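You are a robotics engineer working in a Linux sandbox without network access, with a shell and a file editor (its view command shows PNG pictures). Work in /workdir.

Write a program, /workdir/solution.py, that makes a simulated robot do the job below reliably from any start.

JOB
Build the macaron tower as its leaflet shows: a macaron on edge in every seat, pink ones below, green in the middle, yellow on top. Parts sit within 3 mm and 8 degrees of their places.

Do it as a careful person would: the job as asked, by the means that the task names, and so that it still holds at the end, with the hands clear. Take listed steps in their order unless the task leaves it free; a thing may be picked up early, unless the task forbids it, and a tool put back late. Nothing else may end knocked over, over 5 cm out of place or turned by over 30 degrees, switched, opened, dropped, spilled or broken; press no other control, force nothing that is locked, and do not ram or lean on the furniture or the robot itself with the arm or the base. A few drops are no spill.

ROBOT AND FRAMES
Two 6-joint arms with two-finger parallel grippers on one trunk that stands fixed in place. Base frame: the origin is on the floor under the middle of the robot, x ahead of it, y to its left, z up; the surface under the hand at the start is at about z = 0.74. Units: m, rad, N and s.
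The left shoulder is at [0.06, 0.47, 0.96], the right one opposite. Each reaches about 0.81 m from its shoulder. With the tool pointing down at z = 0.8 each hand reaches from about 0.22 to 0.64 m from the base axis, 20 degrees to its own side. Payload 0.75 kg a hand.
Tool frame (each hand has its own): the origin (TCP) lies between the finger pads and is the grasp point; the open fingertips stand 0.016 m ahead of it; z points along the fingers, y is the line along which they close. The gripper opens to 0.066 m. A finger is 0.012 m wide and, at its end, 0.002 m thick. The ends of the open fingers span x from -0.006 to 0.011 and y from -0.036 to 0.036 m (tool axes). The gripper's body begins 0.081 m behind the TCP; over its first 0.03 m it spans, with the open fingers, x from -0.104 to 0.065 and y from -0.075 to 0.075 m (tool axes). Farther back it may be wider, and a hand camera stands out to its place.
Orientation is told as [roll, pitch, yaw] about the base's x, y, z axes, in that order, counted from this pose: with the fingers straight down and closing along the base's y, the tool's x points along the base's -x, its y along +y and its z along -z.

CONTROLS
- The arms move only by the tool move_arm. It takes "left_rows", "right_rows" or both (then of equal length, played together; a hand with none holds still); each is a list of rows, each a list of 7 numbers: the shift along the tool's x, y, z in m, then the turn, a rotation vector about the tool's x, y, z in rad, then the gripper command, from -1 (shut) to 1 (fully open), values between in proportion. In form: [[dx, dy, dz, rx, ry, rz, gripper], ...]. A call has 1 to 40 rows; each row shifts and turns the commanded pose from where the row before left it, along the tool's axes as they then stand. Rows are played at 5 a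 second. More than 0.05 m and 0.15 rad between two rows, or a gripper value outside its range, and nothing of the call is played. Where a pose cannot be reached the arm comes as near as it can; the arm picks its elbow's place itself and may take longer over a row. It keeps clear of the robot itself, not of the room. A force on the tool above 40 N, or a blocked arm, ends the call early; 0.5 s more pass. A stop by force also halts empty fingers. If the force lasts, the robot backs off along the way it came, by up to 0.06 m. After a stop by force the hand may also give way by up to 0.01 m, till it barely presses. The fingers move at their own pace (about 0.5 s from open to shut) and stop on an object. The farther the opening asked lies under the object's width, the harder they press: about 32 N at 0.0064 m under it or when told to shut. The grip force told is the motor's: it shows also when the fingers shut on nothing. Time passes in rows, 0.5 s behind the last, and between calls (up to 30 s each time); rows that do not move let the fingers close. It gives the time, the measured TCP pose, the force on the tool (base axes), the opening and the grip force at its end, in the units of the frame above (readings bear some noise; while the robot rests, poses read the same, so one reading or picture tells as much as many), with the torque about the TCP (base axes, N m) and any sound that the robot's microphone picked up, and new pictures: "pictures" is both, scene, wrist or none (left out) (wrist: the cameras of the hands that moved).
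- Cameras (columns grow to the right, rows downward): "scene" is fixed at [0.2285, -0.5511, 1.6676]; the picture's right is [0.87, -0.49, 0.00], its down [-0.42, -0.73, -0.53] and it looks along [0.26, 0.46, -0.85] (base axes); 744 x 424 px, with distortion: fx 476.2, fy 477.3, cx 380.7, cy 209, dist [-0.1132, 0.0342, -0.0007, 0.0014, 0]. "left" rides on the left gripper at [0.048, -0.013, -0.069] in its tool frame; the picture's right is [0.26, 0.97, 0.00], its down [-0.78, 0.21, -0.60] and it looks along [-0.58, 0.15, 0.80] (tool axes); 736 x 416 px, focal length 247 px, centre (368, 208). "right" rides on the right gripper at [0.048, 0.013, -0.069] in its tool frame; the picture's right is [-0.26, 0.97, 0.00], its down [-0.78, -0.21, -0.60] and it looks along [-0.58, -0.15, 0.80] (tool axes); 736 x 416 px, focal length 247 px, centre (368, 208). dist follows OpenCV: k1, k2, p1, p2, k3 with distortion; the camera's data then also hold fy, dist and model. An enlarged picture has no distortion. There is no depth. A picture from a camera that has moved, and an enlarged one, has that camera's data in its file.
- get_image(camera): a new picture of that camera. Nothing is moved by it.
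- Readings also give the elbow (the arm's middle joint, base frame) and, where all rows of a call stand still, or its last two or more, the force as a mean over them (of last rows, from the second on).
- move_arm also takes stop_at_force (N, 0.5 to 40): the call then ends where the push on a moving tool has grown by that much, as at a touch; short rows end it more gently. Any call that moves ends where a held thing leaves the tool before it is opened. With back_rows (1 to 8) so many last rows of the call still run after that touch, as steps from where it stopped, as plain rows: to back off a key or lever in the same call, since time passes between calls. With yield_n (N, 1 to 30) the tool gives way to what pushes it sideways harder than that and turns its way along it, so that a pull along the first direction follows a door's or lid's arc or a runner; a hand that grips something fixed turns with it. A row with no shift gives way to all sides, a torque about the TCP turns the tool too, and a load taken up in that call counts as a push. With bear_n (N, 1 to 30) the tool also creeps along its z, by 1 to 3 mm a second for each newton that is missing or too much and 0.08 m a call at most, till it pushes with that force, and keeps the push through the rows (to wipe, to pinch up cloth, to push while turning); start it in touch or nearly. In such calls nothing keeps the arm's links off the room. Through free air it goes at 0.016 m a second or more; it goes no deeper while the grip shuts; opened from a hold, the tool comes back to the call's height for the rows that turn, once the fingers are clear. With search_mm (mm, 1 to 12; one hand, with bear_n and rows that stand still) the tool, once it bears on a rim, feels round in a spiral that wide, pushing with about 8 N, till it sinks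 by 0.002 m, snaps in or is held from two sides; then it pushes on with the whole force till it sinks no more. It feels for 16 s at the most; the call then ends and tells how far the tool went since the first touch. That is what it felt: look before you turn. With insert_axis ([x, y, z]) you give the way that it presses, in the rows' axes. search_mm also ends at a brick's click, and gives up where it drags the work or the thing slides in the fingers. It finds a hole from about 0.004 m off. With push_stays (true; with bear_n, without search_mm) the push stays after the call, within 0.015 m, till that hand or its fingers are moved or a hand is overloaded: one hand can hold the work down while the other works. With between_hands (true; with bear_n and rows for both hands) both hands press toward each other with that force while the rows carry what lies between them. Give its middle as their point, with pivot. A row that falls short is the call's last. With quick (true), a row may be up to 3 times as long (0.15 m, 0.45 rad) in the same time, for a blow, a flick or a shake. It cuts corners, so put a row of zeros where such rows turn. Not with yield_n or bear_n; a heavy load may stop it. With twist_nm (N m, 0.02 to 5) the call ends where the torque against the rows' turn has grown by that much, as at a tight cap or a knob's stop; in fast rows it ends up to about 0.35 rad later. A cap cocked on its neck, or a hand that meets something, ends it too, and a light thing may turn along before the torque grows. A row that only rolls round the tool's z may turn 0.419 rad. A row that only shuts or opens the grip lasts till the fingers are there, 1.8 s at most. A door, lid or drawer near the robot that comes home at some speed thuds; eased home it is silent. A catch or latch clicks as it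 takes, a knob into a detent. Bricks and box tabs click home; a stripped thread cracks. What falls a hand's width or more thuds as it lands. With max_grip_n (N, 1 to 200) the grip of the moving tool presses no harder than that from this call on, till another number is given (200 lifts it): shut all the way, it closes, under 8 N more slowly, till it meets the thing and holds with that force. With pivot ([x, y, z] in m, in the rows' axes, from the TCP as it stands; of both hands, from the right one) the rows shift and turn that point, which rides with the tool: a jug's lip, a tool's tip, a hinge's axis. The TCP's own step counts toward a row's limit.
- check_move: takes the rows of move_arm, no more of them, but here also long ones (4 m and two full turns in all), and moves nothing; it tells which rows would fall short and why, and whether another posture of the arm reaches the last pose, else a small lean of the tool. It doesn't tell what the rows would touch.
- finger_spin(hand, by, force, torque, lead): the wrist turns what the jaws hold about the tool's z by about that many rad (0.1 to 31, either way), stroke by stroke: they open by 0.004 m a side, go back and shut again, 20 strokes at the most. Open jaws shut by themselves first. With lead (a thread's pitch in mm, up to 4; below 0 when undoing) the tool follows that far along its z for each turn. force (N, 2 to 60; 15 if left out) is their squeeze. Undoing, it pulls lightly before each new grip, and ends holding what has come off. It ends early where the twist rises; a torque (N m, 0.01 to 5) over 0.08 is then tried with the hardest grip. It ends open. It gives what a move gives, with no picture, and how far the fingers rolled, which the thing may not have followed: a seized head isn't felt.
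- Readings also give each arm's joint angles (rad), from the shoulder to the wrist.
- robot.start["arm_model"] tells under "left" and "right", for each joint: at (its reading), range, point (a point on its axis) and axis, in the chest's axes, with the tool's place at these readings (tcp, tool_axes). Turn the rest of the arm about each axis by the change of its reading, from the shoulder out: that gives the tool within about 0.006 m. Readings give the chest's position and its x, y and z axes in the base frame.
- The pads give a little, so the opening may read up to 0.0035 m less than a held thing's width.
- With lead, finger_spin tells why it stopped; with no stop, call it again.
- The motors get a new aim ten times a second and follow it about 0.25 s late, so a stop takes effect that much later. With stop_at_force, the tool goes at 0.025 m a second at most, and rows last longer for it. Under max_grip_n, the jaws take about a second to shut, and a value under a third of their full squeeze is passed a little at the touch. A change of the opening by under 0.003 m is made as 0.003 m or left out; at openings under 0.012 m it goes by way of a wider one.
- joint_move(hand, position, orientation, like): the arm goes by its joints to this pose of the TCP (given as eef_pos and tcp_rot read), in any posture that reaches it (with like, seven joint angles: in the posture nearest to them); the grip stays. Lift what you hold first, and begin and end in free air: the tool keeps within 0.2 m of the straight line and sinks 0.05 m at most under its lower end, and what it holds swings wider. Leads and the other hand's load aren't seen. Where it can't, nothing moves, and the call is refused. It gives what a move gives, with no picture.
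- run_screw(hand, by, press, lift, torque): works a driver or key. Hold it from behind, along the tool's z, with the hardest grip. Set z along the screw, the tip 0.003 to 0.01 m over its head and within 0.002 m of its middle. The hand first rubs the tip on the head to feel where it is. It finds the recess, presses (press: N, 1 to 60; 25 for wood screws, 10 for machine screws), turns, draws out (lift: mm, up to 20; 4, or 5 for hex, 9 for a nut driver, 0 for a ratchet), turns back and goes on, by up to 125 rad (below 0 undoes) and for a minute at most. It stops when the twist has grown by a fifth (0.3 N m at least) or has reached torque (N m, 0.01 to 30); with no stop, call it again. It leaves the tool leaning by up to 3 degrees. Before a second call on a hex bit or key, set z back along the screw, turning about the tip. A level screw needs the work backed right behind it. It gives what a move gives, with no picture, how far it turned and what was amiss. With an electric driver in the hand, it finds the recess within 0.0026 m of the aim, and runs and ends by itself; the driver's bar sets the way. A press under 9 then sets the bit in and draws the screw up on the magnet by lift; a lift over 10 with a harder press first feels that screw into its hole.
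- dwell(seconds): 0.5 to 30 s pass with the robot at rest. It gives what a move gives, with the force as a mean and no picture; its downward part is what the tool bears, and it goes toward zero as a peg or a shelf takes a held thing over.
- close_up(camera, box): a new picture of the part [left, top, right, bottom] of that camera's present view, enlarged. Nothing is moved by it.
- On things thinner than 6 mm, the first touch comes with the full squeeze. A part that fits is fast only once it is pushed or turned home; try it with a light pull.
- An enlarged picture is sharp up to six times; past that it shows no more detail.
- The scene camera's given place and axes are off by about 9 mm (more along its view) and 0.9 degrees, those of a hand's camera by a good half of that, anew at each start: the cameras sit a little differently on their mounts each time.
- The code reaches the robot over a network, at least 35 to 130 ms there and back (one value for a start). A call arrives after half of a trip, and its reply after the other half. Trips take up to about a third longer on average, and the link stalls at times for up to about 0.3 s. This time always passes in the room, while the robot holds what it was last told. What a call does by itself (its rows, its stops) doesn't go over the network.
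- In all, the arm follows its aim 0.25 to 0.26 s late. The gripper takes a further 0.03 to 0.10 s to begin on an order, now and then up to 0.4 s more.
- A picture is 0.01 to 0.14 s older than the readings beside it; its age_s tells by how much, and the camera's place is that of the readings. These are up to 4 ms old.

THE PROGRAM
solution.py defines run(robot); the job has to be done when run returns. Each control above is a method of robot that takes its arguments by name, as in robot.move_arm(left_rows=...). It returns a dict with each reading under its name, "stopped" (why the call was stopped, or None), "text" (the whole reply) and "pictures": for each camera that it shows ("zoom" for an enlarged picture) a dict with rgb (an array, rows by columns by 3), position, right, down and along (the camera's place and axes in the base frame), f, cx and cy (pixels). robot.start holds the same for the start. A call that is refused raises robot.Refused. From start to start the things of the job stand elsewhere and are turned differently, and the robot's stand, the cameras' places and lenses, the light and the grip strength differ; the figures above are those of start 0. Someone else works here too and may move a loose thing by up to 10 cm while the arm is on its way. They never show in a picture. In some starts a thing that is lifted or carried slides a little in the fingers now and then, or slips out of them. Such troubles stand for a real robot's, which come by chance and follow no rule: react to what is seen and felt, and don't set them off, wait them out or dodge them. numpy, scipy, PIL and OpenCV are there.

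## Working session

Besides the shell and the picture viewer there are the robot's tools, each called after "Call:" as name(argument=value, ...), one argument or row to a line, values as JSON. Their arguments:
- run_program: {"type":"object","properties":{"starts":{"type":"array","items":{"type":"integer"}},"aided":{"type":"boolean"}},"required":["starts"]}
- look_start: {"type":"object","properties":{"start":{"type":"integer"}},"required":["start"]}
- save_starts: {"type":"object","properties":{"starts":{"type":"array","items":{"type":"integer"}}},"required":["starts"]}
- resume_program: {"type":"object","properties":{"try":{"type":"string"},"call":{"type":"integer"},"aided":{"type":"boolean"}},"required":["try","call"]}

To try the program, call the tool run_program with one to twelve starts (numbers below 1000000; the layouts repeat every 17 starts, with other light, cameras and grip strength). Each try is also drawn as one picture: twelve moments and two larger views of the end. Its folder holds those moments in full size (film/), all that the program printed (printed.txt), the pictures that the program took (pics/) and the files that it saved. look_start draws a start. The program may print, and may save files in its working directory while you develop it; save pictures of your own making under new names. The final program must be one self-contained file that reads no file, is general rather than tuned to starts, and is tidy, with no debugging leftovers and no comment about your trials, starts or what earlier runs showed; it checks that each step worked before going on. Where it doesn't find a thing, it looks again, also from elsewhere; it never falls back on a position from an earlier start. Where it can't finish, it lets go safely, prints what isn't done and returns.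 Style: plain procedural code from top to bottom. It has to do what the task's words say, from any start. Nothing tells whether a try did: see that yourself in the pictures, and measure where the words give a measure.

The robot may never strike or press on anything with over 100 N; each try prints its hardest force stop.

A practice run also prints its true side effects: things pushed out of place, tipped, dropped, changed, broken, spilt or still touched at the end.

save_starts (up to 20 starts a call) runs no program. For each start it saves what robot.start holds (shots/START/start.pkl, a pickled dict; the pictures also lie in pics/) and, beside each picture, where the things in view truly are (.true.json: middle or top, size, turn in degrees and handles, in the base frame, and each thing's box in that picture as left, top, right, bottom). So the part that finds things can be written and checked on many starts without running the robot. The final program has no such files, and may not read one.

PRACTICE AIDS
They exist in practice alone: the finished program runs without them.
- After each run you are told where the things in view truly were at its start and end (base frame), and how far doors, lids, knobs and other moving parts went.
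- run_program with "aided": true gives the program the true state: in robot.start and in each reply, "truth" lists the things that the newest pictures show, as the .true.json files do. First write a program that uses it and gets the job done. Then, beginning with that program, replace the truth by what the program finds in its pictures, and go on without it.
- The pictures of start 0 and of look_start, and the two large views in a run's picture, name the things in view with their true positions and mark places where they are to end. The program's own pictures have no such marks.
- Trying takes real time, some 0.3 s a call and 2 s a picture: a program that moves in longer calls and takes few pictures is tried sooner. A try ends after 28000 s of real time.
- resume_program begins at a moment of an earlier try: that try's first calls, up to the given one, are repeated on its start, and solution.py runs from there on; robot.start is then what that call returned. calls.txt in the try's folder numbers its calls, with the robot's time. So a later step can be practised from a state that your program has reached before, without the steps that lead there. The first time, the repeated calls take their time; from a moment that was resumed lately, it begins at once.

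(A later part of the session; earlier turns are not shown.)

```bash
cd /workdir && cat bak/src_022/50_seeing.py && cat dev/show.py dev/crop.py dev/ck.py dev/stats.py dev/common.py
```

```text
# ---------------------------------------------------------------- finding things

UPRIGHT_SPREAD = [0.01, 0.01, 0.004, 0.01, 0.01, 0.1]
FREE_SPREAD = [0.02] * 3 + [0.1] * 3
SEEN, WELL_SEEN = 0.42, 0.52


def calibrate(hand, picture):
    """Finds where the hand's camera truly sits, from the fingers in its picture."""
    view, fingers = {**view_of(picture), 'pose': hand['given']}, finger_shape(hand['opening'])
    line = np.arange(-16, 17) * MM
    shifts = np.array([(x, y, z) for x in line for y in line for z in line])
    T = pose(shifts[edge_scores(view, edge_maps(view, 3), fingers, np.eye(4), shifts).argmax()])
    T, score = fit(view, fingers, T, [0.005] * 3 + [0.006] * 3)
    hand['mount'] = inv(T) @ hand['given']
    trace('calibrate', hand['side'], T, score)
    return score > 0.55


def box_around(view, point, radius):
    """The part of a view that shows a ball, in the picture's proportions."""
    size = np.array(view['rgb'].shape[1::-1])
    middle, depth = project(view, point)
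    half = size / 2 * np.clip(2 * radius * view['f'] / max(depth, 0.05) / size[1], 1 / 6, 1)
    middle = middle.clip(half, size - half)
    return np.r_[middle - half, middle + half].round().astype(int).tolist()


def snapshot(hand, point=None, radius=None):
    """A view from the hand's camera; with a point and a radius, enlarged to that ball."""
    robot, side = hand['robot'], hand['side']
    if point is None:
        view = view_of(robot.get_image(camera=side)['pictures'][side])
    else:
        whole = {**hand['lens'], 'pose': tool_now(hand) @ hand['mount']}
        view = view_of(robot.close_up(camera=side, box=box_around(whole, point, radius))['pictures']['zoom'])
    hand['read'] = view['pose'] @ inv(hand['given'])
    hand['q'] = joints_for(hand, hand['read'], hand['q'])
    return {**view, 'pose': tool_now(hand) @ hand['mount']}


def locate(view, form, T, reach, yaws, others=(), heights=(-0.006, 0, 0.006), count=2):
    """The best fit of a shape near the pose T, and its score."""
    starts = search(view, form, T, reach, yaws, others, heights, 3 * MM if reach < 0.05 else 4 * MM, count)
    return max((fit(view, form, start, FREE_SPREAD, others, (6, 4, 2, 0)) for start in starts), key=lambda result: result[1])


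def upright(T, height):
    return pose((T[0, 3], T[1, 3], height)) @ rot_z(yaw_of(T))


def all_yaws(kind):
    return np.arange(-kind['period'] / 2, kind['period'] / 2 - DEG, 0.9 * MM / kind['radius'] / 0.06)


def find_in_scene(robot, view, kind, form, middle, reach):
    """Where the scene camera shows a thing on the table, or None."""
    starts = search(view, form, pose((*middle, TABLE)), reach, all_yaws(kind), step=5 * MM, count=6)
    fits = [fit(view, form, T, UPRIGHT_SPREAD, scatters=(2, 0)) for T in starts]
    for T, rough in sorted(fits, key=lambda result: -result[1])[:3]:
        part = box_around(view, raised(T, 0.02)[:3, 3], 1.3 * kind['radius'])
        zoom = view_of(robot.close_up(camera='scene', box=part)['pictures']['zoom'])
        T, score = locate(zoom, form, T, 0.012, np.array([-6, 0, 6]) * DEG, heights=(0,))
        trace('scene', kind['name'], T, rough, score, view=zoom, form=form)
        if score > 0.45:
            return upright(T, TABLE)
    return None


def new_thing(kind, T):
    thing = {**kind, 'pose': T, 'filled': [None] * len(kind['seats']), 'keyed': False}
    thing['group'] = [thing]
    return thing


def pieces_of(things, skip=None):
    """The (shape, pose) pairs of things and their macarons; those in a tier lie too loosely to be measured by."""
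    pieces = []
    for thing in things:
        form = MACARON if thing['name'] == 'rack' else blank(MACARON)
        pieces += [(thing['shape'], thing['pose'])]
        pieces += [(form, thing['pose'] @ seat) for seat, colour in zip(thing['seats'], thing['filled'])
                   if colour and seat is not skip]
    return pieces


def move_group(thing, T):
    change = T @ inv(thing['pose'])
    for member in thing['group']:
        member['pose'] = change @ member['pose']


def look(hand, thing, others=(), far=False, radius=None):
    """Measures a thing against the hand, and gives the view, or None where it isn't seen.

    Things stand upright at a known height, so the rest of the difference is the error of the hand's readings."""
    view = snapshot(hand, *([raised(thing['pose'], 0.03)[:3, 3], radius] if radius else []))
    tool, known = tool_now(hand), thing['pose']
    form = joined([(piece, inv(known) @ T) for piece, T in pieces_of(thing['group'])])
    others = [(finger_shape(hand['opening']), tool), *others]
    if hand['held'] is not None:
        others.append((MACARON, tool @ hand['held']))
    T, score = locate(view, form, known, 0.018, np.array([-4, 0, 4]) * DEG, others)
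    if far or score < WELL_SEEN:
        wide = locate(view, form, known, 0.13, all_yaws(thing), others, (-0.008, 0.008), 4)
        T, score = max((T, score), wide, key=lambda result: result[1])
    trace('look', thing['name'], inv(known) @ T, score, view=view, form=form, at=T, others=others)
    if score < SEEN or T[2, 2] < np.cos(12 * DEG):
        return None
    turned = abs(wrap(yaw_of(T) - yaw_of(known))) > 9 * DEG
    change = upright(T if turned else known, 0) @ inv(T)
    change[:3, 3] = tool[:3, 3] - change[:3, :3] @ tool[:3, 3]
    change = raised(change, known[2, 3] - (change @ T)[2, 3])
    thing['keyed'] &= not turned
    move_group(thing, change @ T)
    hand['bias'] = hand['bias'] @ inv(tool) @ change @ tool
    return {**view, 'pose': change @ view['pose']}


def viewpoint(hand, point, height, swing, back):
    """A pose from which the hand's camera shows a point between the open fingers."""
    away = point - hand['shoulder']
    back = max(back, norm(away[:2]) - 0.53)
    return pose((*point[:2], height)) @ rot_z(azimuth_of(away) + swing) @ pose((-back, 0, 0)) @ FINGERS_DOWN


def safe_height(world):
    """A height at which the TCP takes a macaron over everything."""
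    return max(thing['pose'][2, 3] + thing['height'] for thing in world['things']) + 0.07


def aloft(world, T):
    return raised(T, max(0, safe_height(world) - T[2, 3]))


def make_room(world, hand):
    """Takes the other arm out of a hand's way."""
    for other in world['hands']:
        if other is not hand:
            rest(other, safe_height(world))


def inspect(hand, world, thing, enough=lambda view: True):
    """Looks at a thing from some way off, and again from elsewhere till it is seen well enough."""
    if hand['held'] is None:
        set_grip(hand, FULL_OPENING)
    for rise, swing, back in ((0.03, 0, 0), (0, 0.3, 0.17), (0.04, -0.4, 0.15), (0.06, 0, 0.22)):
        height = max(safe_height(world), 0.92) + rise
        travel(hand, viewpoint(hand, thing['pose'][:3, 3], height, swing, back), height)
        view = look(hand, thing, far=True)
        if view and enough(view):
            return True
    return False


def read_key(hand, thing):
    """Turns a tier's pose by whole seats till the model's peg lies on the true one."""
    top = pose((0, 0, thing['column']))
    view = snapshot(hand, (thing['pose'] @ top)[:3, 3], 0.03)
    turns = [rot_z(angle) for angle in np.arange(0, 119 * DEG, thing['period'])]
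    scores = [fit(view, PEG, thing['pose'] @ top @ turn, [0.001] * 3 + [0.005] * 3, blur=1.5)[1]
              for turn in turns]
    thing['pose'] = thing['pose'] @ turns[np.argmax(scores)]
    thing['keyed'] = max(scores) > 1.2 * sorted(scores)[-2]
    trace('key', thing['name'], np.array(scores), view=view, form=PEG, at=thing['pose'] @ top)
    return thing['keyed']


def tint(view, T, others):
    """The colour of the shells of a macaron at the pose T, as logarithms of red, green and blue, or None."""
    points = apply(T, MACARON_SOLID[(MACARON_SOLID[:, 2] > 0) & (abs(MACARON_SOLID[:, 1]) > 7 * MM)] * 0.95)
    pixels = project(view, points)[0]
    pixels = pixels[in_picture(view, pixels) & ~hidden(points, view['pose'][:3, 3], others)].round().astype(int)
    if len(pixels) < 30:
        return None
    colours = view['rgb'][pixels[:, 1], pixels[:, 0]].astype(float)
    return np.log(np.median(colours[colours.sum(1) >= np.median(colours.sum(1))], axis=0) + 1)


def read_tints(hand, view, rack, tints):
    """Notes the colours of those macarons of a full rack that the view shows; tells whether all are known."""
    poses = [rack['pose'] @ seat for seat in rack['seats']]
    fingers = (finger_shape(hand['opening']), tool_now(hand))
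    for k, T in enumerate(poses):
        if tints[k] is None:
            tints[k] = tint(view, T, [fingers] + [(MACARON, P) for P in poses if P is not T])
    return all(value is not None for value in tints)


def see_held(hand, view):
    """Measures the macaron between the fingers; tells whether it is there."""
    view, fingers = {**view, 'pose': hand['mount']}, [(finger_shape(hand['opening']), np.eye(4))]
    start = hand['held']
    T, score = fit(view, LONE_MACARON, start, [0.004] * 3 + [0.1, 1e-4, 0.1], fingers, (10, 6, 3, 0))
    trace('held', inv(start) @ T, T[:3, 3], score, view=view, form=LONE_MACARON, at=T, others=fingers)
    if score > 0.4:
        hand['held'] = T
    return score > 0.4


def seat_error(hand, view, thing, index):
    """How far the macaron in a seat is from where it should be, as a share of what is allowed.

    The distance from the camera is measured less well, and counts for less."""
    seat = thing['seats'][index]
    others = [(finger_shape(hand['opening']), tool_now(hand)), *pieces_of(thing['group'], seat)]
    T, score = fit(view, LONE_MACARON, thing['pose'] @ seat, [0.003] * 3 + [0.08, 1e-4, 0.08], others)
    off = inv(thing['pose'] @ seat) @ T
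    trace('seated', thing['name'], index, off, score, view=view, form=LONE_MACARON, at=T, others=others)
    shift, ray = (T - thing['pose'] @ seat)[:3, 3], (T - view['pose'])[:3, 3]
    shift -= 0.55 * ray * (shift @ ray) / (ray @ ray)
    return max(norm(shift) / (3 * MM), norm(turn_of(off)) / (8 * DEG)) if score > 0.5 else np.inf
from common import *
def loadv(run,n):
    import zlib; b=open(glob.glob(f'/workdir/runs/{run}*/v{int(n):03d}.pkl')[0],'rb').read(); d=pickle.loads(zlib.decompress(b) if b[0]==0x78 else b); d['view']['rgb']=cv2.imdecode(d['jpg'],1); return d
if __name__=='__main__':
    ims=[]; k=float(os.environ.get('K',1)); cols=int(os.environ.get('C',2))
    for n in sys.argv[2:]:
        d=loadv(sys.argv[1],n); v=d['view']; v['rgb']=(255*(v['rgb']/255.)**0.75).astype(np.uint8)
        im=draw(v,[(d['form'],d['at'])] if not os.environ.get('RAW') else [],d['others'],k=k); im=cv2.resize(im,(int(736*k),int(416*k))) if im.shape[1]!=int(736*k) or im.shape[0]!=int(416*k) else im
        cv2.putText(im,n,(5,20),0,0.7,(255,255,255),2); ims.append(im)
    while len(ims)%cols: ims.append(ims[0]*0)
    cv2.imwrite('/tmp/m.png',np.vstack([np.hstack(ims[i:i+cols]) for i in range(0,len(ims),cols)]))
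"""crop.py run:n ...  -> /tmp/m.png, each view cropped round the fitted thing (env R half-size px, K zoom, C cols, RAW)"""
from show import *
R=int(os.environ.get('R',70)); k=float(os.environ.get('K',3)); cols=int(os.environ.get('C',4)); ims=[]
for a in sys.argv[1:]:
    run,n=a.split(':'); d=loadv(run,n); v=d['view']; v['rgb']=(255*(v['rgb']/255.)**0.75).astype(np.uint8)
    im=draw(v,[(d['form'],d['at'])] if not os.environ.get('RAW') else [],d['others'],k=k)
    c=(project(v,d['at'][:3,3])[0]*k).astype(int); r=int(R*k); im=cv2.copyMakeBorder(im,r,r,r,r,0)
    c=c.clip(0,np.array(im.shape[1::-1])-2*r); im=im[c[1]:c[1]+2*r,c[0]:c[0]+2*r].copy(); cv2.putText(im,a,(5,20),0,0.6,(255,255,255),2); ims.append(im)
while len(ims)%cols: ims.append(ims[0]*0)
cv2.imwrite('/tmp/m.png',np.vstack([np.hstack(ims[i:i+cols]) for i in range(0,len(ims),cols)]))
from show import *
class U(pickle.Unpickler):
    def persistent_load(s, p):
        p = p.split()
        return None if p[0] == 'robot' else np.zeros((int(p[1]), int(p[2]), 3), np.uint8) if p[0] == 'img' else globals()[p[0]][p[1]]
def cks(run): return {int(f[-8:-4]):U(open(f,'rb')).load() for f in sorted(glob.glob(f'/workdir/runs/{run}*/ck*.pkl'))}
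if __name__=='__main__':
  for side in (0,1):
    for run in sys.argv[1:]:
      for n,w in cks(run).items():
        h=w['hands'][side]; j=np.delete(h['reply'][h['side']+'_joint angles'],2)*np.where([1,0,0,1,0,1],-h['sign'],1)
        print(n,h['side'],(h['lag'].T*1e3).round().astype(int).tolist(),'bias',six(h['bias']).round(1),'q-j',((h['q']-j)*1e3).round(1))
import re,sys,glob,numpy as np
np.set_printoptions(precision=2,suppress=True,linewidth=200)
def P(l): 
    m=re.search(r'\[([-\d. ]+)\|([-\d. ]+)\]',l); return np.array((m[1]+m[2]).split(),float)
for d in sorted(sum((glob.glob(f'/workdir/runs/{r}*') for r in sys.argv[1:]),[])):
    L=open(d+'/log.txt').read().split('\n'); print('==',d.split('/')[-1])
    def low(key,n=3):
        v=sorted((float(l.split()[-2]),l.split()[-1]) for l in L if key in l and re.search(r' v\d+$',l)); return ' '.join('%.2f:%s'%x for x in v[:n])
    def big(key,f,n=3):
        v=sorted(((f(P(l)),l.split()[0]) for l in L if key in l and '|' in l),reverse=True); return ' '.join('%.1f@%s'%x for x in v[:n])
    print(' scores: rack',low(' look rack',2),'| base',low(' look base',2),'| mid',low(' look middle',2),'| top',low(' look top',2),'| watch',low(' watch ',1),'| held',low(' held ',2),'| seated',low(' seated ',2),'| scene',low(' scene ',1))
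    n=np.linalg.norm
    print(' end xy',big(' end ',lambda p:n(p[:2])),'| end z',big(' end ',lambda p:abs(p[2])),'| held shift',big(' held ',lambda p:n(p[:3])),'| held turn',big(' held ',lambda p:n(p[3:])),'| seated',big(' seated ',lambda p:n(p[:3])),'turn',big(' seated ',lambda p:n(p[3:]),2))
    w=sorted((float(l.split()[3]),l.split()[0]) for l in L if ' way ' in l)[::-1]; print(' way',w[:4],'| key',[l.split('key')[1] for l in L if ' key ' in l],'| calib',[l.split()[-1] for l in L if 'calibrate' in l], '| =====',sum('=====' in l for l in L))
import json,pickle,glob,sys,os,time
sys.path.insert(0,'/workdir/dev')
from mont import mont
def _load_src(upto=99):
    return ''.join(open(f).read() for f in sorted(glob.glob('/workdir/src/*.py')) if int(os.path.basename(f)[:2])<=upto)
def trace(*a,**k): pass
exec(compile(_load_src(),'src','exec'),globals())
np.set_printoptions(precision=3,suppress=True,linewidth=170)
def load(f):
    f=f[:-4] if f.endswith('.png') else f
    p={k:(np.array(v) if isinstance(v,list) else v) for k,v in json.load(open(f+'.json')).items()}
    p['rgb']=cv2.imread(f+'.png')[...,::-1].copy(); return p
def draw(view,things,others=(),k=1.0,img=None,col=(0,0,255)):
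    im=cv2.resize(view['rgb'][...,::-1],None,fx=k,fy=k,interpolation=cv2.INTER_CUBIC) if img is None else img
    for i,(form,T) in enumerate(things):
        p=outline(view,form,T,[*others,*things[:i],*things[i+1:]])[:,:3]
        for u in (project(view,apply(T,p))[0]+0.5)*k-0.5: cv2.circle(im,(int(round(u[0])),int(round(u[1]))),1 if k>1.6 else 0,col,-1)
    return im
def six(T): return np.r_[T[:3,3]*1e3,turn_of(T)/DEG]
```

```bash
cd /workdir && ls runs | tail -30 && ls runs/022_start4 | head -30 && ls runs/022_start4/film | head -20; sed -n 1,80p runs/022_start4/log.txt | cut -c1-200
```

```text
012_start4
013_start4
014_start4
015_start4
016_start4
017_start4
018_start4
019_start1
019_start2
019_start3
019_start4
019_start5
019_start6
020_start4
021_start0
021_start1
021_start2
021_start3
022_start10
022_start11
022_start12
022_start13
022_start14
022_start15
022_start4
022_start5
022_start6
022_start7
022_start8
022_start9
calls.txt
ck0000.pkl
ck0014.pkl
ck0021.pkl
ck0060.pkl
ck0085.pkl
ck0117.pkl
ck0145.pkl
ck0175.pkl
ck0203.pkl
ck0240.pkl
ck0268.pkl
ck0299.pkl
ck0327.pkl
ck0376.pkl
ck0408.pkl
ck0443.pkl
ck0468.pkl
ck0497.pkl
ck0523.pkl
ck0549.pkl
ck0586.pkl
ck0609.pkl
ck0640.pkl
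ck0670.pkl
film
film.png
log.txt
pics
printed.txt
00_0s.png
01_34s.png
02_97s.png
03_144s.png
04_203s.png
05_283s.png
06_441s.png
07_609s.png
08_790s.png
09_925s.png
10_1084s.png
11_1165s.png
   0    0s calibrate left [1.0 -3.6 7.2 | 0.1 0.3 -0.2] 0.7181 
   0    0s calibrate right [0.2 -0.8 -0.1 | -0.2 -0.4 0.3] 0.7856 
   0    0s ##### finding the parts 
   8   13s scene rack [427.2 247.0 722.1 | -1.1 -0.0 -11.2] 0.6598 0.7721 v001
   9   13s scene rack [441.2 -285.6 729.3 | -1.4 -0.1 8.8] 0.7496 0.7124 v002
  10   13s scene base [542.2 8.3 723.3 | -1.2 -0.2 -19.0] 0.6839 0.6526 v003
  11   13s scene middle tier [748.1 237.3 719.2 | -1.1 -0.2 -30.7] 0.7034 0.7144 v004
  12   13s scene top tier [621.0 -248.9 727.5 | -1.0 -0.2 -11.1] 0.7075 0.7343 v005
  14   65s ##### sorting the macarons 
  17   69s look rack [-12.9 22.5 0.6 | 0.7 0.1 1.1] 0.7421 v006
  21   83s look rack [-8.2 21.1 1.3 | 1.1 2.3 -2.3] 0.7978 v007
  21   83s shades [ 0.023  0.578 -0.036  0.588  0.039  0.351  0.579  0.03  -0.055  0.362 -0.023  0.543  0.009  0.542 -0.036  0.05   0.529  0.312] [-0.018 -0.331  0.03  -0.318 -0.035  0.331 -0.304 -0.0
  21   83s ##### the base 
  25   97s look base [-12.7 12.6 0.3 | -0.8 -0.7 0.1] 0.6728 v008
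  25   97s way 0.4085 
  28  108s look base [0.4 3.7 1.4 | 0.2 -0.1 -0.1] 0.6541 v009
  28  108s miss [-15.3 -2.4 -60.2 | 0.0 0.3 -0.4] 
  30  111s look base [0.5 -0.0 -0.0 | 0.1 -0.1 -0.0] 0.6511 v010
  30  111s miss [4.2 0.0 -4.5 | 0.4 0.2 -0.3] 
  34  118s lined [0.6 -0.3 2.6 | -0.1 0.4 0.2] 
  35  118s look base [0.1 -0.2 0.2 | -0.0 -0.0 -0.0] 0.6488 v011
  35  118s miss [0.7 -0.6 2.6 | 0.1 0.5 0.2] 
  39  125s lined [4.3 -1.0 5.2 | 0.3 0.6 -0.3] 
  40  125s look base [-0.6 0.3 -0.6 | 0.7 1.1 0.0] 0.6523 v012
  40  125s miss [5.4 -1.5 4.3 | 0.3 -0.5 -0.2] 
  44  132s lined [-1.9 -0.8 -2.0 | -0.1 -0.2 -0.2] 
  46  134s end [-0.4 0.1 -1.6 | -0.1 -0.2 0.1] 
  47  136s grip 0.0286 
  48      MOVED tower base [0.535, 0.028, 0.78] 102.0 -> [0.369, 0.013, 0.78] 111.0 0
  49      MOVED tower base [0.369, 0.013, 0.78] 111.0 -> [0.352, 0.007, 0.78] 110.0 0
  49  145s slid [-0.205 -0.029  0.   ] [-0.187 -0.016 -0.011] None [10.4, -6.2, 0.5] 
  56  155s look base [3.9 -9.2 0.7 | -1.0 -0.5 8.8] 0.6728 v013
  59  163s look base [1.1 -0.4 0.1 | 0.1 0.0 -0.0] 0.6873 v014
  60  163s key base [0.691 0.3   0.308] v015
  60  163s ##### the pink macarons 
  60  163s ===== pink left 0 2 
  60  163s way 0.2667 
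  63  174s look rack [5.7 -5.1 0.5 | -0.3 0.3 -8.8] 0.7294 v016
  63  174s miss [-3.4 -3.6 -81.5 | -0.4 -0.2 -8.7] 
  65  176s look rack [-0.3 0.2 -0.2 | 0.5 -0.2 0.1] 0.6484 v017
  65  176s miss [-0.1 1.9 -8.9 | 0.6 0.0 -0.6] 
  66  178s lined [0.1 -0.8 -0.2 | 0.4 -0.2 -0.2] 
  68  181s end [1.4 1.6 0.4 | -0.3 0.2 0.3] 
  69  183s grip 0.0224 
  71  186s way 0.3784 
  73  192s look base [2.3 1.4 -0.8 | 0.2 -0.1 8.7] 0.6384 v018
  73  192s held [3.6 -0.1 -1.7 | -0.7 0.0 0.3] [ 0.    -0.     0.019] 0.6525 v019
  73  192s miss [2.4 -8.8 -68.6 | 1.0 1.2 8.4] 
  75  195s look base [-0.2 0.3 -0.2 | 0.1 -0.2 0.0] 0.6814 v020
  75  195s held [-1.9 0.6 4.1 | 2.8 0.0 1.3] [0.002 0.001 0.015] 0.6735 v021
  75  195s miss [2.7 0.3 -10.7 | -2.6 -0.1 -1.1] 
  79  202s lined [0.8 -0.2 -1.1 | -0.2 -0.0 -0.0] 
  81  204s end [0.5 0.3 -1.6 | -0.1 0.2 0.0] 
  85  208s look base [0.2 -0.9 0.3 | -0.0 0.4 -0.0] 0.6512 v022
  85  208s seated base 2 [0.6 -0.5 1.1 | -1.1 -0.0 0.5] 0.7751 v023
  85  208s ===== pink left 2 1 
  85  208s way 0.2743 
  88  217s look rack [-13.1 -4.5 -0.3 | 0.9 1.6 -8.7] 0.7084 v024
  88  217s miss [-1.9 0.5 -84.2 | 1.0 -2.0 -8.4] 
  90  219s look rack [-0.6 1.4 -0.5 | -0.1 0.2 0.0] 0.6609 v025
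  90  219s miss [1.1 -1.0 -6.8 | 0.1 0.1 -0.1] 
  93  224s lined [0.4 -0.2 0.1 | 0.1 -0.1 -0.2] 
  95  226s end [0.4 -0.0 1.2 | -0.0 0.2 -0.1] 
  96  228s grip 0.0228 
  98  231s way 0.4004 
 100  234s look base [7.2 4.0 -0.8 | -0.6 0.2 8.7] 0.6655 v026
 100  234s held [1.7 -0.0 0.8 | -2.3 -0.0 -1.0] [ 0.002 -0.     0.017] 0.686 v027
 100  234s miss [-3.1 1.3 -74.4 | 1.6 -1.3 9.9] 
 102  237s look base [-2.9 1.3 0.1 | 0.2 0.2 0.1] 0.6644 v028
 102  237s held [-0.1 -0.0 0.1 | -0.1 -0.0 0.0] [ 0.002 -0.     0.017] 0.7134 v029
 102  237s miss [-4.0 2.3 -3.8 | 0.3 0.0 -0.4] 
 106  244s lined [0.6 1.6 3.8 | -0.3 0.2 -0.0] 
 107  244s look base [-0.5 -0.7 -0.1 | 0.0 0.1 0.0] 0.6468 v030
 107  244s held [-0.0 -0.1 0.1 | -0.1 -0.0 -0.1] [ 0.002 -0.     0.017] 0.6951 v031
 107  244s miss [0.4 2.6 3.8 | -0.2 0.2 0.1] 
 111  251s lined [1.5 0.2 1.0 | -0.0 0.3 -0.0] 
 113  253s end [-1.1 -0.7 -2.8 | 0.1 -0.2 0.0] 
 117  257s look base [0.9 -0.0 -0.2 | 0.0 0.0 0.0] 0.6702 v032
 117  257s seated base 1 [-0.6 -1.0 1.6 | -1.7 0.0 -0.8] 0.7506 v033
 117  257s ===== pink left 4 3 
```

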